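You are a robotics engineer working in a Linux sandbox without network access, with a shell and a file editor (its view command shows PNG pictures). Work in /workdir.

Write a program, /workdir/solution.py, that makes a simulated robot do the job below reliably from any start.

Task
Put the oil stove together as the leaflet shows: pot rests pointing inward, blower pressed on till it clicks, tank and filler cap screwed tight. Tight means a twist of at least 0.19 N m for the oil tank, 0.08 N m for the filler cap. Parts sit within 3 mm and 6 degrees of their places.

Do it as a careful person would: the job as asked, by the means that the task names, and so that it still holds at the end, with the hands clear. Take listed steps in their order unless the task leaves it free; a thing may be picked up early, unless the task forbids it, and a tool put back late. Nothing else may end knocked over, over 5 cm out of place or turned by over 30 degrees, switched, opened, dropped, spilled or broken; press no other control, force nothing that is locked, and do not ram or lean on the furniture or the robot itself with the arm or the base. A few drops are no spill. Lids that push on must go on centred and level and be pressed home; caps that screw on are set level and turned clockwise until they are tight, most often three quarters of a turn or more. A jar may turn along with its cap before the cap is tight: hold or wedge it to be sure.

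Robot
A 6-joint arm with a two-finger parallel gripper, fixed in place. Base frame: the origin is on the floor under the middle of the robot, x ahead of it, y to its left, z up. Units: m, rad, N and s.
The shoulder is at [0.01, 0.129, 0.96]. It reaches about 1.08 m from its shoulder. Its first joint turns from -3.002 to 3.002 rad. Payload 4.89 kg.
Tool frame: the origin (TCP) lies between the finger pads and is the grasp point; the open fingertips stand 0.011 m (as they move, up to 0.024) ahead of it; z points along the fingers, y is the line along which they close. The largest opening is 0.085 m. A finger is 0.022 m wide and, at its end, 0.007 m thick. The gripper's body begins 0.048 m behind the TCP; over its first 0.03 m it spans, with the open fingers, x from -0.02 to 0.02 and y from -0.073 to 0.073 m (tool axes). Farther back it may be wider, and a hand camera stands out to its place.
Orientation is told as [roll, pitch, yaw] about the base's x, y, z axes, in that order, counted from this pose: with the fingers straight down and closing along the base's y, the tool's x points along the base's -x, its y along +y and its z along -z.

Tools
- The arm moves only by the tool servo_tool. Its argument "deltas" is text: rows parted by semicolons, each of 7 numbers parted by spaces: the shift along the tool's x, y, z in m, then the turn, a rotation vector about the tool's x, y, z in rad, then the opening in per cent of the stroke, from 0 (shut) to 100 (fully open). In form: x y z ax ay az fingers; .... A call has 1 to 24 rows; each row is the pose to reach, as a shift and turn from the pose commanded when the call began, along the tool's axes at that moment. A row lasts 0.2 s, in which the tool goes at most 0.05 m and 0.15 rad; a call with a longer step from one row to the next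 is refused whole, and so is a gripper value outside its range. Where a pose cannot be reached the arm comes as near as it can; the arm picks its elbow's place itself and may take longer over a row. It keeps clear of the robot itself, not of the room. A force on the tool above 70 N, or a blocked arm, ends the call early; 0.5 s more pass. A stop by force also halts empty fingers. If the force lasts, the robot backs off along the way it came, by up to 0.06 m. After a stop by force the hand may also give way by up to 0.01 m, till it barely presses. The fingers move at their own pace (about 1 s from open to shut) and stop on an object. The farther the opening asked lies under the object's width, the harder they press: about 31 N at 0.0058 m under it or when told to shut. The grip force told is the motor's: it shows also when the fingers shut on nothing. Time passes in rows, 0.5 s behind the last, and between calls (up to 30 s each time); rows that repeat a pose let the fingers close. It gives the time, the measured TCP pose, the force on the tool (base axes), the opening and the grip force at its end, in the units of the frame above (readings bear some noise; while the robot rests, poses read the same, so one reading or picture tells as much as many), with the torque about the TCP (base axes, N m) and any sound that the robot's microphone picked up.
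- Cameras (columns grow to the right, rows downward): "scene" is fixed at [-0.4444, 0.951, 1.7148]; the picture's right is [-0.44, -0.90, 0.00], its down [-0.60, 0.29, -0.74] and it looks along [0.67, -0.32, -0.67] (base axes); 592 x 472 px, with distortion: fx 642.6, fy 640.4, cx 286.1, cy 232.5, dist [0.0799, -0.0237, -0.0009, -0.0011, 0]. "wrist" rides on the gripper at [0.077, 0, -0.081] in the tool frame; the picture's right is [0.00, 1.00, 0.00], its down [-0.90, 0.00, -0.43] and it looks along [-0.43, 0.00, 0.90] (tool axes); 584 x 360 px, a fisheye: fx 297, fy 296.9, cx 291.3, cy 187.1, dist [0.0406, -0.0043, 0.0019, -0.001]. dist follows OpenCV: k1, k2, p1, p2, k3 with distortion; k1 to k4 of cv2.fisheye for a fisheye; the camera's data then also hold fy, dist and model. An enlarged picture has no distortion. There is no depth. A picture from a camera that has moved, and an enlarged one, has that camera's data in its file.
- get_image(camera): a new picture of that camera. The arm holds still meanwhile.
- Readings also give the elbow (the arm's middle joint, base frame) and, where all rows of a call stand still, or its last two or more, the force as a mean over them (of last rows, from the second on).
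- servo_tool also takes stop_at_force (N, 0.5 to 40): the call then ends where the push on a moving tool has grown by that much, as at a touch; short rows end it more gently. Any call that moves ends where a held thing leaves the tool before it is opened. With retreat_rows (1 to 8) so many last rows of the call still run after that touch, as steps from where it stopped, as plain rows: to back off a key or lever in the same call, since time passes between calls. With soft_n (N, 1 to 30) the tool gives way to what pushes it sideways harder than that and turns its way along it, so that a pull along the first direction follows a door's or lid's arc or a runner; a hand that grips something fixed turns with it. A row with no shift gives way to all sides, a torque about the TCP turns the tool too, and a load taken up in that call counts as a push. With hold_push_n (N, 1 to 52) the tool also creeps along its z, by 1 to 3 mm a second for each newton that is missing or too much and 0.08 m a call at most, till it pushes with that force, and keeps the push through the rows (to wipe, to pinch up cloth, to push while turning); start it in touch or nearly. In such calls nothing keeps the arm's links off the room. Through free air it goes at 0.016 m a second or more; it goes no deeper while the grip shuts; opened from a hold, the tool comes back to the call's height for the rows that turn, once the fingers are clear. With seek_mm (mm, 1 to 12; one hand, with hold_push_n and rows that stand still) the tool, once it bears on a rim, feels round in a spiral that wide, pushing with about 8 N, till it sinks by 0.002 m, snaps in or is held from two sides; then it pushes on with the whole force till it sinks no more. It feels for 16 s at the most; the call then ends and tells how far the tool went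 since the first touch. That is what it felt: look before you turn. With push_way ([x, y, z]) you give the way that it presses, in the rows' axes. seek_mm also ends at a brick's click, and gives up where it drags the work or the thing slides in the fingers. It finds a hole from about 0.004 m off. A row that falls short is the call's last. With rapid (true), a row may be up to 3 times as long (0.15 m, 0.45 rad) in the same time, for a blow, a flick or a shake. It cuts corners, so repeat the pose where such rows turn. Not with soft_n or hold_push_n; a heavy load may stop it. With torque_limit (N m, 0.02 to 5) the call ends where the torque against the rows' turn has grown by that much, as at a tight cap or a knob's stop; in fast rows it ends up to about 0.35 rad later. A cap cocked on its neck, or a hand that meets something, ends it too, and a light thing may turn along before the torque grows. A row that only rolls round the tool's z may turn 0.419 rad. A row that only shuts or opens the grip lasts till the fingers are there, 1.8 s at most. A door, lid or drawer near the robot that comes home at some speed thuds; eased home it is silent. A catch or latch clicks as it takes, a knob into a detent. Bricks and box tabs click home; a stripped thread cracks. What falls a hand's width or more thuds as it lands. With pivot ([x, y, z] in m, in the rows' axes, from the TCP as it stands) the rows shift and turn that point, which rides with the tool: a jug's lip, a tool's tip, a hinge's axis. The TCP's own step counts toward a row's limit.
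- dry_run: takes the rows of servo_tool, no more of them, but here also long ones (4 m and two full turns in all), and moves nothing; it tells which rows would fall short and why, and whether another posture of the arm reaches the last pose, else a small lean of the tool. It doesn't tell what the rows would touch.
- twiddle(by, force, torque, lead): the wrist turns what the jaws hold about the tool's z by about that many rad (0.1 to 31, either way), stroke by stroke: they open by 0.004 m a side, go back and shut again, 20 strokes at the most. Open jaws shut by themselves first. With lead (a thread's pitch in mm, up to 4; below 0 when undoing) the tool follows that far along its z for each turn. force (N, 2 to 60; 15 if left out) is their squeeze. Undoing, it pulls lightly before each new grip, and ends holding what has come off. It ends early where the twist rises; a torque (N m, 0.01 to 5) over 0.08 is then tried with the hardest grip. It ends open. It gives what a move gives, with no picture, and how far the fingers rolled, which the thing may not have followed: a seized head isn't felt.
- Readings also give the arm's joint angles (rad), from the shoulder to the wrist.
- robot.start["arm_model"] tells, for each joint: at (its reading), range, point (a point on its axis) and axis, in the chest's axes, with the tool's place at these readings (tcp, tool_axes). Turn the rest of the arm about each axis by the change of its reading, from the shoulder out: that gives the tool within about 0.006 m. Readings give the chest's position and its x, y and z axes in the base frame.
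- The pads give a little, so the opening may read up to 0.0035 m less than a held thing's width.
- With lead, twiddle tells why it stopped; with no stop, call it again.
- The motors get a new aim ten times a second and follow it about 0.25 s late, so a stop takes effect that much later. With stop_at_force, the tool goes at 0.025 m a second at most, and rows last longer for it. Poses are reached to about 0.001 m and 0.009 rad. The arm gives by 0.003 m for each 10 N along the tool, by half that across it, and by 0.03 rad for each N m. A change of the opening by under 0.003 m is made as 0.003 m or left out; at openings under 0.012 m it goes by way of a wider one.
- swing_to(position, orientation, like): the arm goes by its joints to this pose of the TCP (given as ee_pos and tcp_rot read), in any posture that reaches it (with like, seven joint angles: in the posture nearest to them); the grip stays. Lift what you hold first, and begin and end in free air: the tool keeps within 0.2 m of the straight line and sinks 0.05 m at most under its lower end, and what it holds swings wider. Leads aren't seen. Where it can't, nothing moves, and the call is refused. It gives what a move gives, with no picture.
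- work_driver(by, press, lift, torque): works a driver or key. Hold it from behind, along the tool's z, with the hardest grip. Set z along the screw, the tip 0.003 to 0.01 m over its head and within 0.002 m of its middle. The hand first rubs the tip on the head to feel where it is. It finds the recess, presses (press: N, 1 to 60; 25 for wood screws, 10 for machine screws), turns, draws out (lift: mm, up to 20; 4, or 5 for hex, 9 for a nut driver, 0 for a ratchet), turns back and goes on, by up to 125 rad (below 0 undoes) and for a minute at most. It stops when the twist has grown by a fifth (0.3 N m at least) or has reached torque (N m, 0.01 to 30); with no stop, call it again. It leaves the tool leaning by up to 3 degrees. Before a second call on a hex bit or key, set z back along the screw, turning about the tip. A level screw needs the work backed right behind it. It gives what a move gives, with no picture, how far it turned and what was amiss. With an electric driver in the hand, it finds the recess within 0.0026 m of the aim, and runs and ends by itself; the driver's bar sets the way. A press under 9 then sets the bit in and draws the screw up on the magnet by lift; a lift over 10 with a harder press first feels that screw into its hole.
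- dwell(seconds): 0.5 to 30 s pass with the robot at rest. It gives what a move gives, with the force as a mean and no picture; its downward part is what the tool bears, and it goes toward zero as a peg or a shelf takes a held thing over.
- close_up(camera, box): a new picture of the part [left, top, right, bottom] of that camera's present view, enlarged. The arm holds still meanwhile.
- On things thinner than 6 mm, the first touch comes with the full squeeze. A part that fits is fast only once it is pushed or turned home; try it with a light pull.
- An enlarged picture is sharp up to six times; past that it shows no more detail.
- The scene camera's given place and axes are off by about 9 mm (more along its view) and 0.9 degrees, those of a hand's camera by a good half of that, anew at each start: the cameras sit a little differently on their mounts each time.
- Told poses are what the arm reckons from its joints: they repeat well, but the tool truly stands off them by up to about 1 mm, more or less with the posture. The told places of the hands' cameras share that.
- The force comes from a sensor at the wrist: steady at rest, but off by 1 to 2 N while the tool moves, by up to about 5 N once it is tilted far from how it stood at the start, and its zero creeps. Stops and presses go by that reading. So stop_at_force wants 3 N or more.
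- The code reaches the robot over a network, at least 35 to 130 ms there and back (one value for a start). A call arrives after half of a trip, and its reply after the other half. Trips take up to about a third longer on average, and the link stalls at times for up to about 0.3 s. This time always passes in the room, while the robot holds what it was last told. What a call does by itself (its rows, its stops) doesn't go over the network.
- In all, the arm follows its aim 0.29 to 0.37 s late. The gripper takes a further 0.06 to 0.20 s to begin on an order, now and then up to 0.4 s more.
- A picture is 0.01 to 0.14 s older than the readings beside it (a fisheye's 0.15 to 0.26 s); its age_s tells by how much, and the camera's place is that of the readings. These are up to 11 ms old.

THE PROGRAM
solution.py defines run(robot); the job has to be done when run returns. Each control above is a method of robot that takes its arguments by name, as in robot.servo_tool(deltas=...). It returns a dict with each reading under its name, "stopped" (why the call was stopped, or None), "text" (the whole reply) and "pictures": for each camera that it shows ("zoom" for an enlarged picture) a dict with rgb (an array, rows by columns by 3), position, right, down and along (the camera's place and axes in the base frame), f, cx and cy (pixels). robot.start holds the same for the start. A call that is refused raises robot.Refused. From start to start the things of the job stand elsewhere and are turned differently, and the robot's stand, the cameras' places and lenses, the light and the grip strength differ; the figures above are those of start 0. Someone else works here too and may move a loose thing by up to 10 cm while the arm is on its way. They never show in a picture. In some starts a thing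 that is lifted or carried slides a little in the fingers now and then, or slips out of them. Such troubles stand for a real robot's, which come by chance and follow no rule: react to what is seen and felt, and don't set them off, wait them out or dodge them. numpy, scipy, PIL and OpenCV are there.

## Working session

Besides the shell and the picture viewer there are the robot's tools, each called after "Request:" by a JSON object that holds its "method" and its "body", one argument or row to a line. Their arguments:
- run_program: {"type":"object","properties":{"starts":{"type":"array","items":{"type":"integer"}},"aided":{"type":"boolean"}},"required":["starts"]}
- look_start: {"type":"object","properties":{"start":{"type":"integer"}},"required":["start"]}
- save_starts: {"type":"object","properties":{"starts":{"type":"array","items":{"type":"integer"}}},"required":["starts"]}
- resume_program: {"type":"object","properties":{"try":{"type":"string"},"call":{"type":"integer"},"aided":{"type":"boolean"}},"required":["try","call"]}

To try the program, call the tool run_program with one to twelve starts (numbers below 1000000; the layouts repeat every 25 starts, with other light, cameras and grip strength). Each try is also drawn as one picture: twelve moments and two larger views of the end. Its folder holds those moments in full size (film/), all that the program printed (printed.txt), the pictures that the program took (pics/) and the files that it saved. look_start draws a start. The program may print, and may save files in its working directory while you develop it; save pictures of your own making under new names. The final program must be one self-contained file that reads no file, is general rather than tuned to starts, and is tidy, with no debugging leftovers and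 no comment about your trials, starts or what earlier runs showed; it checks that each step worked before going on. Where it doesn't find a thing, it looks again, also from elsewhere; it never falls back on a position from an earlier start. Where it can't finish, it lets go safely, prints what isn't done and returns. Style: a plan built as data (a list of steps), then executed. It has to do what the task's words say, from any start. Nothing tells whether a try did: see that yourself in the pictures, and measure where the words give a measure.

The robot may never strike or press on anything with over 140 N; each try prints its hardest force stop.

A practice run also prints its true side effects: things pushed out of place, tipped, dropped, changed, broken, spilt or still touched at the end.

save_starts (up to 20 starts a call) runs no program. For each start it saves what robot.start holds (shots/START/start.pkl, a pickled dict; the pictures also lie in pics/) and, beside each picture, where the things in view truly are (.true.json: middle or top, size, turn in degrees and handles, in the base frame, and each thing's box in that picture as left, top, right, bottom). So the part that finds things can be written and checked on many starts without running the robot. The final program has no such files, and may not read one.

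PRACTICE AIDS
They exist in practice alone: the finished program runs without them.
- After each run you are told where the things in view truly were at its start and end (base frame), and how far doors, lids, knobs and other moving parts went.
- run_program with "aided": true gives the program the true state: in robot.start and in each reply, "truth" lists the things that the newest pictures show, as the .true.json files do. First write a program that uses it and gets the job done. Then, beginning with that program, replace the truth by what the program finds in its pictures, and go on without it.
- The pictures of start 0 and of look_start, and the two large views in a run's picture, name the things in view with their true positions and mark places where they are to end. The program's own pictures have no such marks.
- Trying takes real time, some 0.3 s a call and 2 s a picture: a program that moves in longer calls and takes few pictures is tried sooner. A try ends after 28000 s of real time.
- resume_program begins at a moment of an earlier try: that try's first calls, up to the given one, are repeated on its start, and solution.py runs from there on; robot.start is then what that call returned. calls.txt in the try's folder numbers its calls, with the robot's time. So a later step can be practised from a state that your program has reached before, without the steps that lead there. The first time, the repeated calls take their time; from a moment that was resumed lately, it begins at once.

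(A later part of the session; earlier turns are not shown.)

View /workdir/v/a0.png

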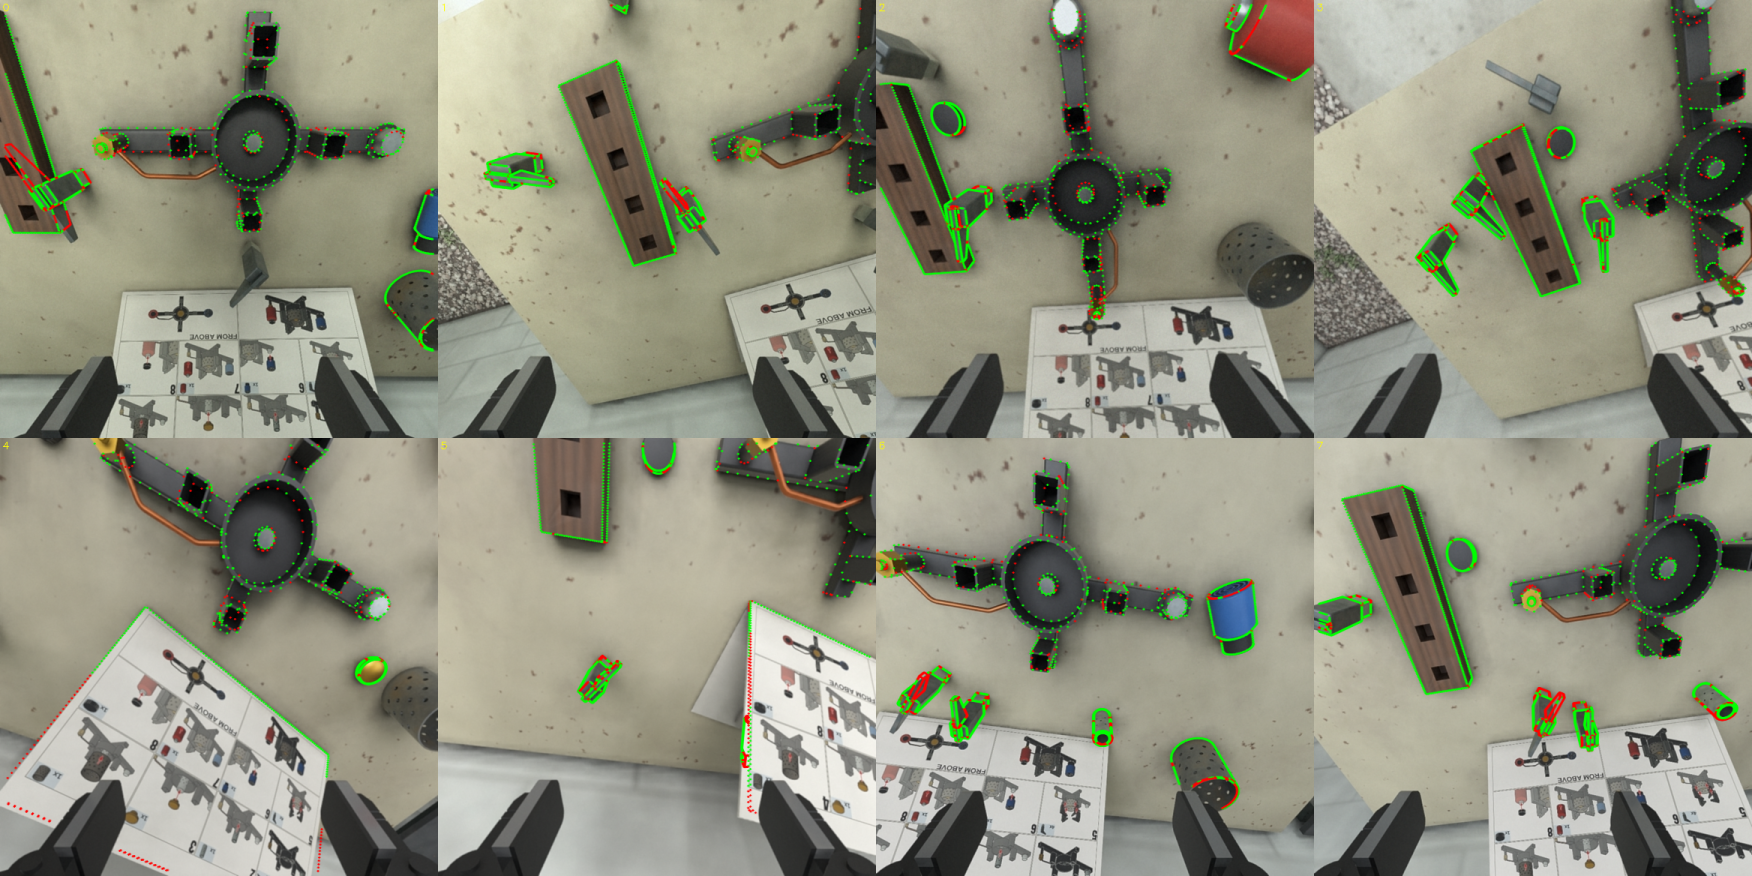

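```bash
cd /workdir; ls; wc -l src/*.py; cat src/10_geom.py src/20_shapes.py
```

```text
base_fit.pkl
grip.pkl
load.py
m2.py
m3.py
m4.py
meas.pkl
meas.py
mont.py
o1.txt
o2.txt
pics
runs
shots
solution.py
src
start0
t.py
v
xlib.py
   73 src/10_geom.py
  217 src/20_shapes.py
  321 src/30_vision.py
  122 src/40_arm.py
  733 total
"""Puts the oil stove together in the order of its leaflet.

The parts are found and measured by fitting their known shapes to the pictures of the hand's
camera.  Each step of PLAN brings one part upright into the hand, lines it up over its seat by
sight, seats it by feel, and looks at the result.  Poses are 4x4 matrices; units are m, rad, N.
"""
import itertools
from dataclasses import dataclass

import cv2
import numpy as np
from numpy.linalg import inv, norm
from scipy.ndimage import maximum_filter
from scipy.spatial import ConvexHull, cKDTree
from scipy.spatial.transform import Rotation

MM = 0.001
DEG = np.pi / 180


class Setback(Exception):
    """Something did not go as planned; the step can be taken up again."""


# ------------------------------------------------------------------------------------ geometry

def shift(x=0.0, y=0.0, z=0.0):
    pose = np.eye(4)
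    pose[:3, 3] = x, y, z
    return pose


def turn(x=0.0, y=0.0, z=0.0):
    """The rotation with this rotation vector."""
    pose = np.eye(4)
    pose[:3, :3] = Rotation.from_rotvec([x, y, z]).as_matrix()
    return pose


def apply(pose, points):
    return points @ pose[:3, :3].T + pose[:3, 3]


def rotation_vector(pose):
    return Rotation.from_matrix(pose[..., :3, :3]).as_rotvec()


def gap(first, second):
    """Distance and angle between two poses."""
    step = inv(first) @ second
    return norm(step[:3, 3]), norm(rotation_vector(step))


def line(start, end, step=0.04, angle_step=0.12):
    """Poses on the straight way from start (left out) to end."""
    distance, angle = gap(start, end)
    count = max(1, int(np.ceil(max(distance / step, angle / angle_step))))
    whole = inv(start) @ end
    return [start @ shift(*whole[:3, 3] * part) @ turn(*rotation_vector(whole) * part)
            for part in np.arange(1, count + 1) / count]


def lean(pose):
    """Angle between a pose's z axis and the vertical."""
    return np.arccos(np.clip(pose[2, 2], -1, 1))


def heading(pose):
    return np.arctan2(pose[1, 0], pose[0, 0])


FINGERS_DOWN = np.diag([-1.0, 1.0, -1.0, 1.0])


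# -------------------------------------------------------------------------------------- shapes
# Shapes are drawn in mm, as stacks of rings.  A part's frame is at its foot with z up, as it
# sits on the finished stove.  The base's x points to the valve, a pot rest's x along its fin.

def outline(corners, phase=0.0):
    angles = phase + np.arange(corners) * 2 * np.pi / corners
    return np.c_[np.cos(angles), np.sin(angles)]


def square(half, rounding=0.0):
    corners = outline(4, np.pi / 4) * np.sqrt(2) * (half - rounding)
    if not rounding:
        return corners
    return np.repeat(corners, 3, axis=0) + rounding * outline(8)[[0, 1, 2, 2, 3, 4, 4, 5, 6, 6, 7, 0]]


def loft(section, profile, place=np.eye(4)):
    """The solid swept by a section as it is scaled and raised by the profile's (scale, z)."""
    return apply(place, np.array([np.c_[section * scale, np.full(len(section), z)] for scale, z in profile]))


def lathe(profile, x=0.0):
    return loft(outline(40) * 1.002, profile, shift(x))


def prism(section, low, high, place=np.eye(4)):
    middle = np.mean(section, axis=0)
    return loft(section - middle, [(0, low), (1, low), (1, high), (0, high)], place @ shift(*middle))


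def plate(corners, half_thickness):
    """A flat piece with these (x, z) corners."""
    return prism(np.array(corners, float), -half_thickness, half_thickness, turn(x=90 * DEG))


def pipe(start, end, radius):
    way = np.subtract(end, start)
    place = shift(*start) @ turn(z=np.arctan2(way[1], way[0])) @ turn(y=np.arccos(way[2] / norm(way)))
    return prism(outline(8) * radius, 0, norm(way), place)


def thinned(points, spacing):
    """Indices of one point from each cube of this size."""
    return np.unique(np.floor(points / spacing), axis=0, return_index=True)[1]


class Shape:
    """Faces, edge samples and surface points of a rigid thing made of (paint, solid) pieces.

    Pieces without paint only count as obstacles.
    """

    def __init__(self, *pieces):
        self.solids = [solid * MM for paint, solid in pieces if paint]
        faces, edges, skin, paints = [], [], [], []
        for paint, solid in pieces:
            rings, onward = solid * MM, np.roll(solid * MM, -1, axis=1)
            quads = np.stack([rings[:-1], onward[:-1], onward[1:], rings[1:]], axis=2)
            normals = np.cross(quads[:, :, 2] - quads[:, :, 0], quads[:, :, 3] - quads[:, :, 1])
            normals /= norm(normals, axis=2, keepdims=True)
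            skin.append(np.vstack([self.cover(quad) for quad in quads.reshape(-1, 4, 3)]))
            paints += [paint] * len(skin[-1])
            if paint:
                faces.append(np.concatenate([quads, normals[:, :, None]], axis=2).reshape(-1, 5, 3))
                for ends, axis in ((rings[1:], 1), (onward[:-1], 0)):
                    edge = np.stack([rings[:-1], ends, normals, np.roll(normals, 1, axis)], axis=2)
                    edges.append(edge.reshape(-1, 4, 3))
        faces, edges, skin = np.vstack(faces), np.vstack(edges), np.vstack(skin)
        self.quads, self.normals = faces[:, :4], faces[:, 4]
        keep = thinned(skin, 3.5 * MM)
        self.skin, self.paints = skin[keep], np.array(paints)[keep]
        self.corners = np.vstack([solid.reshape(-1, 3) for solid in self.solids])
        self.centre = (self.corners.min(axis=0) + self.corners.max(axis=0)) / 2
        self.radius = norm(self.corners - self.centre, axis=1).max()

        lengths, bends = norm(edges[:, 1] - edges[:, 0], axis=1), np.sum(edges[:, 2] * edges[:, 3], axis=1)
        counts = np.where((lengths > 1e-6) & (bends < 0.9999), np.ceil(lengths / (self.radius / 50)), 0).astype(int)
        edges = np.repeat(edges, counts, axis=0)
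        parts = np.concatenate([(np.arange(count) + 0.5) / count for count in counts if count])
        self.edge_ways = edges[:, 1] - edges[:, 0]
        self.edge_points = edges[:, 0] + parts[:, None] * self.edge_ways
        self.edge_sides = edges[:, 2:]
        self.edge_sharp = np.repeat(bends < 0.64, counts)

    @staticmethod
    def cover(quad):
        a, b, c, d = quad
        across = np.linspace(0, 1, int(max(norm(b - a), norm(c - d)) / (3 * MM)) + 2)[:, None, None]
        along = np.linspace(0, 1, int(norm(d - a) / (3 * MM)) + 2)[None, :, None]
        return ((a + (b - a) * across) * (1 - along) + (d + (c - d) * across) * along).reshape(-1, 3)

    def contours(self, eye):
        """Indices of the edge samples that are outlines or creases as seen from the eye."""
        facing = np.einsum("nij,nj->ni", self.edge_sides, eye - self.edge_points) > 0
        return np.flatnonzero((facing[:, 0] != facing[:, 1]) | (self.edge_sharp & facing[:, 0]))

    def hides(self, eye, points):
        """Which of the points this shape hides from the eye."""
        rays = points - eye
        lengths = norm(rays, axis=1)
        near = norm(np.cross(rays, self.centre - eye), axis=1) < self.radius * lengths
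        hidden = np.zeros(len(points), bool)
        if near.any():
            depths = np.sum((self.quads[:, 0] - eye) * self.normals, axis=1)
            quads, normals, rays = self.quads[depths < 0] - eye, self.normals[depths < 0], rays[near]
            hit = depths[depths < 0] / np.minimum(rays @ normals.T, -1e-12) < 1 - 1.5 * MM / lengths[near, None]
            for corner in range(4):
                hit &= rays @ np.cross(quads[:, corner - 1], quads[:, corner]).T <= 1e-15
            hidden[near] = hit.any(axis=1)
        return hidden


def base_shape():
    socket = [(0, 25), (1, 25), (1, 85), (0.85, 85), (0.85, 26), (0, 26)]
    feed = [(165, 10, 80), (120, 45, 66), (60, 45, 57), (35, 35, 50)]
    return Shape(
        ("grey", prism(square(12.5, 2), -190, 190, shift(z=12.5) @ turn(y=90 * DEG))),
        ("grey", prism(square(12.5, 2), -115, 115, shift(z=12.5) @ turn(x=90 * DEG))),
        ("grey", lathe([(0, 25), (50, 25), (50, 70), (45.6, 70), (45.6, 30), (11, 30), (11, 47), (9.1, 50), (0, 50)])),
        *[("grey", loft(square(12.3, 1.5), socket, shift(*84 * way))) for way in outline(4)],
        ("grey", lathe([(0, 25), (19, 25), (19, 29), (14, 29), (14, 46.3), (12, 50), (0, 50)], -165)),
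        ("grey", lathe([(0, 25), (8, 25), (8, 68), (0, 68)], 165)),
        ("brass", prism(outline(6, 30 * DEG) * 12, 68, 93, shift(165))),
        ("brass", lathe([(0, 93), (3.9, 93), (3.9, 101), (0, 101)], 165)),
        *[("", pipe(start, end, 4)) for start, end in zip(feed, feed[1:])])


def tube_shape(inner, outer, height):
    return Shape(("grey", lathe([(inner, 0), (outer, 0), (outer, height), (inner, height), (inner, 0)])))


SHAPES = {
    "base": base_shape(),
    "leaflet": Shape(("paper", plate([(0, 0), (3, 0), (136, 265), (133, 266)], 210)),
                     ("", plate([(0, 0), (170, 0), (133, 260), (130, 260)], 200))),
    "block": Shape(("wood", prism(square(1) * [120, 35], 0, 36))),
    "sleeve": tube_shape(42.3, 44.7, 108),
    "tank": Shape(("red", lathe([(0, 0), (28, 0), (28, 75.4), (12.8, 83), (0, 83)])),
                  ("grey", lathe([(0, 83), (11.8, 83), (11.8, 93.6), (0, 93.6)]))),
    "blower": Shape(("grey", lathe([(14.5, 0), (20, 0), (20, 23), (14.5, 23), (14.5, 0)])),
                    ("blue", lathe([(0, 23), (20, 23), (27, 30), (27, 81.5), (25.5, 84), (0, 84)]))),
    "head": Shape(("brass", lathe([(0, 0), (9.6, 0), (10.6, 1.5), (10.6, 13.7), (19.9, 13.7), (19.9, 22.9),
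                                   (13.9, 26), (7, 26.8), (0, 27)]))),
    "pot rest": Shape(("grey", prism(square(9.75), 0, 31.7)),
                      ("grey", loft(square(12.4, 2), [(0, 31.7), (1, 31.7), (1, 100.5), (0.9, 102), (0, 102)])),
                      ("grey", plate([(-12.3, 102), (12.4, 102), (12.4, 110), (-12.3, 110)], 2.9)),
                      ("grey", plate([(12.4, 76.4), (56, 98.2), (56, 110), (12.4, 110)], 2.9))),
    "riser": tube_shape(11.7, 15, 70),
    "cap": Shape(("grey", lathe([(0, 12), (12.5, 12), (12.5, 0), (16.9, 0), (16.9, 15), (0, 15)]))),
}
FIXTURES = ("base", "leaflet", "block")
BASE_FEET = 2 * MM

# The ways in which a thing can rest on the bench, as turns from upright.
UPRIGHT, LYING, INVERTED = np.eye(4), turn(y=90 * DEG), turn(y=180 * DEG)
RESTING = {
    "base": [UPRIGHT], "leaflet": [UPRIGHT], "block": [UPRIGHT],
    "sleeve": [UPRIGHT, LYING],
    "tank": [UPRIGHT, LYING],
    "blower": [UPRIGHT, LYING, INVERTED],
    "head": [UPRIGHT, turn(y=54 * DEG), LYING, INVERTED],
    "pot rest": [UPRIGHT, turn(x=90 * DEG), turn(x=-90 * DEG), turn(y=-90 * DEG)],
    "riser": [UPRIGHT, LYING],
    "cap": [UPRIGHT, LYING, INVERTED],
}


def is_round(name):
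    return name not in FIXTURES + ("pot rest",)


def stance(name, resting):
    """The pose of a thing that rests so on the plane z = 0, with its middle over the origin."""
    shape = SHAPES[name]
    x, y, _ = apply(resting, shape.centre)
    return shift(-x, -y, BASE_FEET * (name == "base") - apply(resting, shape.corners)[:, 2].min()) @ resting


def headings(name, resting, count):
    """The turns about the vertical that make a difference to a thing resting so."""
    if is_round(name) and abs(resting[2, 2]) > 0.99:
        return [0.0]
    return np.arange(count) * 2 * np.pi / count


@dataclass(eq=False)
class Thing:
    name: str
    pose: np.ndarray
    seat: np.ndarray = None  # once it is on the stove: its pose in the base's frame

    @property
    def shape(self):
        return SHAPES[self.name]

    @property
    def centre(self):
        return apply(self.pose, self.shape.centre)


def hand_spheres(opening):
    """The hand as spheres (x, y, z, radius) in the tool's frame: the fingers, and the rest."""
    half, tip = opening / 2 / MM, fingertip(opening) / MM

    def rod(start, end, count, xs, radius):
        return [(x, side * y, z, radius) for y, z in np.linspace(start, end, count) for x in xs for side in (1, -1)]

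    fingers = (rod((half + 3.6, tip - 3.5), (half + 3.6, tip - 34), 6, (-7.5, -2.5, 2.5, 7.5), 3.6)
               + rod((half + 9, tip - 12), (half + 9, tip - 36), 4, (-4.5, 4.5), 5.8)
               + rod((half + 7, tip - 45), (14, -77), 5, (-12, 0, 12), 7)
               + rod((half + 25, tip - 49), (55 + half / 4, -63 - half * 0.58), 5, (-7, 7), 8)
               + rod((11, -70), (22, -90), 2, (0,), 21))
    body = (rod((20, -118), (20, -118), 1, (-20, 20), 18) + rod((6, -97), (6, -112), 2, (-42,), 18)
            + [(81, 0, -102, 23), (55, 0, -116, 15), (0, 0, -140, 42), (0, 0, -172, 44), (0, 0, -205, 46)])
    return np.array(fingers) * MM, np.array(body) * MM
```

```bash
cd /workdir; cat src/30_vision.py src/40_arm.py
```

```text
# -------------------------------------------------------------------------------------- vision

def camera_pose(picture):
    pose = shift(*picture["position"])
    axes = np.c_[picture["right"], picture["down"], picture["along"]]
    pose[:3, :3] = Rotation.from_matrix(axes).as_matrix()
    return pose


class Mount:
    """How the hand's camera really sits, as a correction to the pose that the robot tells."""

    def __init__(self):
        self.correction = np.eye(4)


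class View:
    """An enlarged, undistorted picture from the hand's camera."""

    def __init__(self, picture, mount, tool, opening):
        self.rgb, self.mount, self.tool = picture["rgb"], mount, tool
        self.told, self.focal = camera_pose(picture), picture["f"]
        self.middle = np.array([picture["cx"], picture["cy"]]) - 0.5
        self.fingers = hand_spheres(opening)[0]
        self.light = cv2.GaussianBlur((self.rgb.astype(np.float32) / 255) ** 2.2, (0, 0), 0.7)

    @property
    def pose(self):
        return self.told @ self.mount.correction

    def project(self, points):
        local = apply(inv(self.pose), points)
        return self.focal * local[..., :2] / np.maximum(local[..., 2:], 1e-3) + self.middle

    def clear(self):
        """The pixels that the fingers leave free."""
        mask = np.ones(self.rgb.shape[:2], np.uint8)
        centres = apply(self.tool, self.fingers[:, :3])
        depths = apply(inv(self.pose), centres)[:, 2]
        for pixel, depth, radius in zip(self.project(centres), depths, self.fingers[:, 3]):
            if depth > 0.04:
                cv2.circle(mask, tuple(pixel.astype(int)), int(self.focal * (1.15 * radius + 4 * MM) / depth), 0, -1)
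        return mask

    def shows(self, points, blockers):
        """Which points are in the picture, and hidden neither by the fingers nor by a blocker."""
        pixels, eye = self.project(points), self.pose[:3, 3]
        shown = ((pixels > 6) & (pixels < np.array(self.rgb.shape[1::-1]) - 7)).all(axis=1)
        lengths = norm(points - eye, axis=1, keepdims=True)
        spheres = apply(self.tool, self.fingers[:, :3]) - eye
        along = (points - eye) / lengths @ spheres.T
        grazing = np.sum(spheres ** 2, axis=1) - along ** 2 < (self.fingers[:, 3] + 2 * MM) ** 2
        shown &= ~(grazing & (along < lengths + 8 * MM)).any(axis=1)
        for blocker in blockers:
            back = inv(blocker.pose)
            shown[shown] = ~blocker.shape.hides(apply(back, eye), apply(back, points[shown]))
        return shown

    def edges_across(self, pixels, normals, reach):
        """Strength (0 to 1) and exact offset of the edges met along each normal, pixel by pixel."""
        offsets = np.arange(-reach - 2, reach + 3)
        lines = pixels[:, None] + normals[:, None] * offsets[:, None]
        tangents = normals[:, None, ::-1] * [1, -1]
        strips = [cv2.remap(self.light, (lines + side * tangents).astype(np.float32), None, cv2.INTER_LINEAR,
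                            borderMode=cv2.BORDER_REPLICATE) for side in (-2, 0, 2)]
        mean = sum(strips) / 3
        steps = mean[:, 2:] - mean[:, :-2]
        scale = 116 / (mean[:, 1:-1] + 0.002) ** 0.55
        across = norm(steps * scale, axis=2)[:, 1:-1]
        aslant = norm((strips[2] - strips[0])[:, 1:-1] * scale, axis=2)[:, 1:-1]
        slope = norm(steps, axis=2)
        before, here, after = slope[:, :-2], slope[:, 1:-1], slope[:, 2:]
        contrast = np.maximum(across - 0.7 * aslant - 2.5, 0)
        strength = ((here >= before) & (here > after)) * contrast / (contrast + 7)
        nudge = np.clip(0.5 * (before - after) / np.minimum(before - 2 * here + after, -1e-9), -0.5, 0.5)
        return strength, offsets[2:-2] + nudge


class Tracing:
    """A thing's visible contour in one view, and how it would move with the thing or the camera."""

    def __init__(self, thing, view, others, budget):
        shape = thing.shape
        chosen = shape.contours(apply(inv(thing.pose), view.pose[:3, 3]))
        chosen = chosen[::len(chosen) // (2 * budget) + 1]
        chosen = chosen[view.shows(apply(thing.pose, shape.edge_points[chosen]), [thing, *others])]
        self.thing, self.view = thing, view
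        self.points, self.ways = shape.edge_points[chosen], shape.edge_ways[chosen]

    def update(self, frame):
        """Projects the contour; the rates are pixels along the normal per unit of each freedom."""
        view, pose = self.view, self.thing.pose
        points = apply(pose, self.points)
        self.pixels = view.project(points)
        tangents = view.project(apply(pose, self.points + 0.01 * self.ways)) - self.pixels
        self.normals = tangents[:, ::-1] * [1, -1] / (norm(tangents, axis=1, keepdims=True) + 1e-12)
        local = apply(inv(view.pose), points)
        pull = np.c_[view.focal * self.normals, -np.sum(self.normals * (self.pixels - view.middle), axis=1)]
        pull /= local[:, 2:]
        self.camera_rates = -np.c_[pull, np.cross(local, pull)]
        pull = pull @ view.pose[:3, :3].T @ frame[:3, :3]
        self.rates = np.c_[pull, np.cross(apply(inv(frame), points), pull)]
        self.per_mm = view.focal * MM / np.median(local[:, 2])

    def match(self, window):
        """Offset to the likeliest edge within about the window (pixels), and its weight."""
        strength, offsets = self.view.edges_across(self.pixels, self.normals, int(2 * window) + 1)
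        rows, best = np.arange(len(offsets)), np.argmax(strength * np.exp(-0.5 * (offsets / window) ** 2), axis=1)
        return offsets[rows, best], strength[rows, best]


def best_guess(tracings, spread):
    """Searches the whole spread for the shift and turn that puts the contours on edges."""
    rates = np.vstack([tracing.rates for tracing in tracings]) * spread
    scatter = np.sqrt(np.mean(np.sum(rates ** 2, axis=1)))
    reach = int(np.clip(3 * scatter, 4, 110))
    strength = np.vstack([t.view.edges_across(t.pixels, t.normals, reach)[0] for t in tracings])
    pick = slice(None, None, len(rates) // 450 + 1)
    rates, strength = rates[pick], np.pad(strength[pick], ((0, 0), (1, 1)))
    rows, dice = np.arange(len(rates)), np.random.default_rng(0)
    leaders = np.zeros((1, 6))
    for width in (1.0, 0.4, 0.18, 0.08):
        blur = max(0.8, 0.15 * scatter * width)
        soft = cv2.GaussianBlur(maximum_filter(strength, (1, 2 * int(blur) + 1)), (2 * int(3 * blur) + 1, 1), blur)
        guesses = np.vstack([leaders, leaders[dice.integers(len(leaders), size=2500)]
                             + 1.2 * width * dice.normal(size=(2500, 6))])
        columns = np.clip(np.rint(guesses @ rates.T).astype(int) + reach + 1, 0, 2 * reach + 2)
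        merit = soft[rows, columns].mean(axis=1) - 0.002 * np.sum(guesses ** 2, axis=1)
        leaders = guesses[np.argsort(-merit)[:int(40 * width) + 2]]
    return leaders[0] * spread


def fit(thing, views, others, spread, frame=None, camera_spread=None):
    """Moves a thing onto its edges in the views; returns the share of its contour that was found.

    The spread is how far it may be off along and about the frame's axes (by default the room's
    axes, at its middle).  With a camera spread, the camera's mount is corrected as well.
    """
    frame = shift(*thing.centre) if frame is None else frame
    spread = np.r_[spread, np.full(6, 1e-9) if camera_spread is None else camera_spread]
    total, budget = np.zeros(12), 500 // min(len(views), 4)

    def trace():
        tracings = [Tracing(thing, view, others, budget) for view in views]
        return [tracing for tracing in tracings if len(tracing.points) >= 12]

    def move(step):
        thing.pose = frame @ shift(*step[:3]) @ turn(*step[3:6]) @ inv(frame) @ thing.pose
        views[0].mount.correction = views[0].mount.correction @ shift(*step[6:9]) @ turn(*step[9:])
        total[:] += step

    tracings = trace()
    if not tracings:
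        return 0.0
    for tracing in tracings:
        tracing.update(frame)
    move(np.r_[best_guess(tracings, spread[:6]), np.zeros(6)])
    tracings = trace()
    if not tracings:
        return 0.0
    for width in (2, 1.5, 1, 0.7, 0.5, 0.4) if camera_spread is None else (5, 5, 4, 3, 3, 2, 2, 1.5, 1, 1, 0.7, 0.7):
        rates, offsets, weights, windows = [], [], [], []
        for tracing in tracings:
            tracing.update(frame)
            window = max(width * tracing.per_mm, 1 + width / 2)
            offset, strength = tracing.match(window)
            rates.append(np.c_[tracing.rates, tracing.camera_rates] * spread)
            offsets.append(offset)
            weights.append(strength * 30 / max(len(offset), 60) / max(0.1 * tracing.per_mm, 0.3) ** 2)
            windows.append(np.full(len(offset), window))
        rates, offsets, weights, windows = map(np.concatenate, (rates, offsets, weights, windows))
        step = np.zeros(12)
        for _ in range(5):
            robust = rates.T * weights / (1 + (2 * (offsets - rates @ step) / windows) ** 2) ** 2
            step = np.linalg.solve(robust @ rates + np.eye(12), robust @ offsets - total / spread)
        move(step * spread)
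    found = (weights > 0) * np.minimum(1, 2 * np.concatenate([t.match(2.0)[1] for t in tracings]))
    return float(np.mean(found * (abs(offsets - rates @ step) < 1.2 * windows)))


def paint_maps(view, bench_tint):
    """For each paint, how much each pixel looks like it; colours count relative to the bench's."""
    red, blue, bright = np.moveaxis(tints(view) - bench_tint, 2, 0)

    def above(value, level, softness):
        return np.clip(0.5 + (value - level) / softness, 0, 1)

    bench = above(red, -0.027, 0.025) * above(-red, -0.11, 0.05) * above(-abs(blue), -0.06, 0.04)
    bench = bench * above(bright, -0.5, 0.25)
    neutral = above(-red, -0.06, 0.05) * above(red, -0.2, 0.1) * above(-abs(blue - 0.07), -0.2, 0.1) * (1 - bench)
    return {"bench": bench, "grey": neutral, "paper": neutral * above(bright, -0.2, 0.3),
            "red": above(red, 0.38, 0.1) * above(blue, -0.25, 0.1),
            "blue": above(blue, 0.33, 0.1), "brass": above(-blue, 0.3, 0.2) * above(-red, -0.4, 0.1),
            "wood": above(-abs(red - 0.2), -0.12, 0.05) * above(-abs(blue), -0.2, 0.1)}


def tints(view):
    logs = np.log(cv2.GaussianBlur(view.rgb.astype(np.float32), (0, 0), 1) + 8)
    return np.dstack([logs[..., 0] - logs[..., 1], logs[..., 2] - logs[..., 1], logs[..., 1]])


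def bench_tint(view):
    """The commonest yellowish tint of a picture, or None if it shows little of the bench."""
    pixels = tints(view)[::3, ::3].reshape(-1, 3)
    chosen = (abs(pixels[:, 0]) < 0.14) & (pixels[:, 1] < -0.085) & (pixels[:, 1] > -0.45) & (pixels[:, 2] > 4.2)
    return np.median(pixels[chosen], axis=0) if chosen.mean() > 0.08 else None


class Carving:
    """The room just over the bench as cells, carved away wherever a view sees bench behind them."""

    CELL, LAYER, LAYERS = 4 * MM, 8 * MM, 14

    def __init__(self, views, low, high, bench_z):
        self.low, self.bench_z = np.array(low), bench_z
        size = tuple(np.ceil((np.array(high) - low) / self.CELL).astype(int))
        cells = (self.LAYERS, size[1], size[0])
        seen, bench = np.zeros(cells, np.float32), np.zeros(cells, np.float32)
        paints = {}
        for view in views:
            tint = bench_tint(view)
            if tint is None:
                continue
            clear = view.clear().astype(np.float32)
            maps = {name: (value * clear).astype(np.float32) for name, value in paint_maps(view, tint).items()}
            lens = np.array([[view.focal, 0, view.middle[0]], [0, view.focal, view.middle[1]], [0, 0, 1]])
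            for layer in range(self.LAYERS):
                plane = inv(view.pose) @ shift(*low, bench_z + (layer + 0.5) * self.LAYER)
                plane = plane[:3, [0, 1, 3]] * [self.CELL, self.CELL, 1]
                ahead = np.add.outer(plane[2, 1] * np.arange(size[1]), plane[2, 0] * np.arange(size[0])) > -plane[2, 2]

                def spread(image):
                    return ahead * cv2.warpPerspective(image, lens @ plane, size,
                                                       flags=cv2.INTER_LINEAR | cv2.WARP_INVERSE_MAP)

                seen[layer] += spread(clear)
                bench[layer] = np.maximum(bench[layer], spread(maps["bench"]))
                for name in maps.keys() - {"bench"}:
                    paints.setdefault(name, np.zeros(cells, np.float32))[layer] += spread(maps[name])
        self.solid = 1 - bench
        self.filled = {name: self.solid * np.sqrt(paint / np.maximum(seen, 1.5)) for name, paint in paints.items()}

    def index(self, points):
        """Layer, row and column of the cells at these offsets from the grid's corner."""
        layers = np.clip(points[:, 2] // self.LAYER, 0, self.LAYERS - 1)
        return np.c_[layers, np.rint(points[:, 1::-1] / self.CELL)].astype(int)

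    def explain(self, thing):
        """Takes a known thing out, so that nothing else is found in its place."""
        mask = np.zeros(self.solid.shape[1:], np.uint8)
        for solid in thing.shape.solids:
            corners = (apply(thing.pose, solid.reshape(-1, 3))[:, :2] - self.low) / self.CELL
            cv2.fillConvexPoly(mask, cv2.convexHull(np.rint(corners).astype(np.int32)), 1)
        top = int((apply(thing.pose, thing.shape.corners)[:, 2].max() - self.bench_z) / self.LAYER) + 1
        for filled in self.filled.values():
            filled[:top, mask > 0] = 0
        self.solid[:top, cv2.dilate(mask, np.ones((3, 3), np.uint8)) > 0] *= 0.4

    def candidates(self, name, resting, count):
        """The likeliest poses of a thing that rests so, each with its merit."""
        shape, rest, dice = SHAPES[name], stance(name, resting), np.random.default_rng(0)
        skin = apply(rest, shape.skin)
        usable = np.flatnonzero((shape.paints != "") & (skin[:, 2] < self.LAYERS * self.LAYER))
        inner = dice.choice(usable, 110)
        ring = skin[dice.choice(usable, 3000)] + np.c_[dice.normal(0, 0.012, (3000, 2)), np.zeros(3000)]
        solids = [cv2.convexHull(apply(rest, s.reshape(-1, 3))[:, :2].astype(np.float32)) for s in shape.solids]
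        outside = np.array([min(-cv2.pointPolygonTest(s, tuple(p[:2]), True) for s in solids) for p in ring])
        ring = ring[(outside > 6 * MM) & (outside < 16 * MM)][:70]
        terms = [(self.filled[paint], 1 / len(inner)) for paint in shape.paints[inner]]
        terms += [(self.solid, -0.8 / len(ring))] * len(ring)
        height, width = self.solid.shape[1:]
        best, best_yaw = np.full((height, width), -9, np.float32), np.zeros((height, width))
        for yaw in headings(name, resting, 72 if name in FIXTURES else 24):
            merit = np.zeros((height, width), np.float32)
            cells = self.index(apply(turn(z=yaw), np.vstack([skin[inner], ring])))
            for (volume, weight), (layer, row, column) in zip(terms, cells):
                merit[max(-row, 0):height - max(row, 0), max(-column, 0):width - max(column, 0)] += weight * volume[
                    layer, max(row, 0):height + min(row, 0), max(column, 0):width + min(column, 0)]
            best_yaw[merit > best] = yaw
            best = np.maximum(best, merit)
        rows, columns = np.nonzero((best == maximum_filter(best, 7)) & (best > 0.08))
        found = []
        for row, column in sorted(zip(rows, columns), key=lambda cell: -best[cell])[:count]:
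            place = shift(*self.low + self.CELL * np.array([column, row]), self.bench_z)
            found.append((float(best[row, column]), place @ turn(z=best_yaw[row, column]) @ rest))
        return found


def on_bench(reach, name=None, height=0.7 * MM):
    """The spread of a thing that rests on the bench within about this reach of where it is thought."""
    return np.array([reach, reach, height, 1e-3, 1e-3, min(0.15, 0.6 * reach / SHAPES[name].radius)])


def overlap(first, second):
    """Whether two things would run into each other."""
    if norm(first.centre - second.centre) > first.shape.radius + second.shape.radius:
        return False
    distances = cKDTree(apply(first.pose, first.shape.skin)).query(apply(second.pose, second.shape.skin))[0]
    return np.mean(distances < 2.5 * MM) > 0.06


def search(name, count, carving, views, known, height=2 * MM):
    """Finds up to so many things of one kind that the known things do not account for."""
    rated = []
    for resting in RESTING[name]:
        for merit, pose in carving.candidates(name, resting, count + 1):
            middle = apply(pose, SHAPES[name].centre)
            nearest = sorted(views, key=lambda view: norm(view.project(middle) - 292))[:5]
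            for flip in headings(name, resting, 2):
                thing = Thing(name, shift(*middle) @ turn(z=flip) @ shift(*-middle) @ pose)
                found = fit(thing, nearest, known, on_bench(5 * MM, name, height))
                rated.append((found, merit, thing))
    chosen = []
    for found, merit, thing in sorted(rated, key=lambda entry: -entry[0] - 0.5 * entry[1]):
        DBG.append((name, found, merit, thing))
        if len(chosen) < count and found > 0.35 and not any(overlap(other, thing) for other in known + chosen):
            chosen.append(thing)
            carving.explain(thing)
    return chosen


# ----------------------------------------------------------------------------------------- arm

STROKE = 0.085
ROLL_LIMIT = 2.85


def fingertip(opening):
    """How far the fingertips stand ahead of the TCP."""
    return -0.033 + np.sqrt(0.057 ** 2 - (opening / 2 - 0.0057) ** 2)


class Kinematics:
    """Closed-form kinematics of the arm in its elbow-up posture, for stacks of poses."""

    def __init__(self, start):
        model = start["arm_model"]
        joints = [0, 1, 3, 4, 5, 6]
        points = np.array(model["point"])[joints]
        self.origin = points[0] + start["chest position"]
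        self.range = np.array(model["range"])[joints] + [0.08, -0.08]
        self.range[5] = -ROLL_LIMIT, ROLL_LIMIT
        across = np.array(model["axis"][1])
        offsets = np.diff(points, axis=0)
        aside = offsets @ across
        self.upper, self.fore = norm(offsets - np.outer(aside, across), axis=1)[1:3]
        self.forearm_aside, self.wrist_aside = aside[:3].sum(), aside[:4].sum()
        self.wrist = norm(offsets[4, :2])
        self.hand = norm(points[5] - model["tcp"]) + abs(offsets[4, 2])

    @staticmethod
    def wrist_axes(yaw, pitch, roll):
        return Rotation.from_euler("ZYX", np.c_[yaw, pitch, roll]).as_matrix()

    def solve(self, poses):
        """Joint angles for these poses, and which of the poses are within reach."""
        poses = np.reshape(poses, (-1, 4, 4))
        along = poses[:, :3, 2]
        centre = poses[:, :3, 3] - self.hand * along - self.origin
        out = np.sqrt(np.maximum(norm(centre[:, :2], axis=1) ** 2 - self.wrist_aside ** 2, 1e-6))
        yaw = np.arctan2(centre[:, 1], centre[:, 0]) - np.arctan2(self.wrist_aside, out)
        ahead = along[:, 0] * np.cos(yaw) + along[:, 1] * np.sin(yaw)
        aside = along[:, 1] * np.cos(yaw) - along[:, 0] * np.sin(yaw)
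        pitch, roll = np.arctan2(-ahead, -along[:, 2]), np.arcsin(np.clip(aside, -1, 1))
        x, z = out - self.wrist * np.cos(pitch), centre[:, 2] + self.wrist * np.sin(pitch)
        cosine = (x * x + z * z - self.upper ** 2 - self.fore ** 2) / (2 * self.upper * self.fore)
        elbow = np.arccos(np.clip(cosine, -1, 1))
        shoulder = np.arctan2(x, z) - np.arctan2(self.fore * np.sin(elbow),
                                                 self.upper + self.fore * np.cos(elbow))
        rest = self.wrist_axes(yaw, pitch, roll).transpose(0, 2, 1) @ (poses @ FINGERS_DOWN)[:, :3, :3]
        angles = np.c_[yaw, shoulder, elbow, shoulder + elbow - pitch, np.pi / 2 - roll,
                       -np.arctan2(rest[:, 1, 0], rest[:, 0, 0])]
        within = ((angles > self.range[:, 0]) & (angles < self.range[:, 1])).all(axis=1)
        return angles, within & (abs(roll) < 68 * DEG)

    def links(self, angles):
        """Places of the elbow and the three wrist joints, and the poses of the tool."""
        yaw, shoulder, elbow, wrist, roll, spin = angles.T
        pitch, zero = shoulder + elbow - wrist, 0 * yaw
        first = np.c_[self.upper * np.sin(shoulder), zero + self.forearm_aside, self.upper * np.cos(shoulder)]
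        second = first + self.fore * np.c_[np.sin(shoulder + elbow), zero, np.cos(shoulder + elbow)]
        third = second + [0, self.wrist_aside - self.forearm_aside, 0]
        fourth = third + self.wrist * np.c_[np.cos(pitch), zero, -np.sin(pitch)]
        places = np.stack([first, second, third, fourth], axis=1)
        places = places @ self.wrist_axes(yaw, zero, zero).transpose(0, 2, 1) + self.origin
        poses = np.tile(np.eye(4), (len(angles), 1, 1))
        poses[:, :3, :3] = (self.wrist_axes(yaw, pitch, np.pi / 2 - roll) @ self.wrist_axes(-spin, zero, zero)
                            @ FINGERS_DOWN[:3, :3])
        poses[:, :3, 3] = places[:, 3] + self.hand * poses[:, :3, 2]
        return places, poses

    def sweep(self, start, end):
        """Poses on the way from start to end along which all joints turn evenly."""
        first, last = self.solve([start, end])[0]
        poses = self.links(np.linspace(first, last, 241))[1]
        steps = inv(poses[:-1]) @ poses[1:]
        effort = np.maximum(norm(steps[:, :3, 3], axis=1) / 0.04, norm(rotation_vector(steps), axis=1) / 0.12)
        effort = np.r_[0, np.cumsum(effort)]
        marks = np.linspace(0, effort[-1], int(effort[-1]) + 2)[1:-1]
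        return [*poses[np.searchsorted(effort, marks)], end]


class Arm:
    """Moves the tool and keeps the newest readings."""

    def __init__(self, robot):
        self.robot = robot
        self.kinematics = Kinematics(robot.start)
        self.note(robot.start)
        self.grip = STROKE

    def note(self, reply):
        self.pose = shift(*reply["ee_pos"])
        self.pose[:3, :3] = Rotation.from_euler("xyz", reply["tcp_rot"]).as_matrix()
        self.pose = self.pose @ FINGERS_DOWN
        self.opening = reply["opening"]
        self.force = np.array(reply.get("mean force", reply["ft_force"]), float)
        self.torque = np.array(reply["wrist_torque"], float)
        self.text = reply["text"]
        return reply["stopped"]

    def follow(self, poses, **options):
        """Takes the tool through these poses; returns why it stopped early, or None."""
        origin, percent = self.pose, float(np.clip(100 * self.grip / STROKE, 0, 100))
        for first in range(0, len(poses), 24):
            batch = poses[first:first + 24]
            steps = inv(origin) @ np.array(batch)
            rows = np.c_[steps[:, :3, 3], rotation_vector(steps), np.full(len(steps), percent)]
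            deltas = "; ".join(" ".join(f"{value:.5f}" for value in row) for row in rows)
            stopped = self.note(self.robot.servo_tool(deltas=deltas, **options))
            if stopped:
                return stopped
            origin = batch[-1]
        return None

        self.grip = opening
        self.follow([self.pose])

    def rest(self, seconds=0.5):
        self.note(self.robot.dwell(seconds=seconds))
```

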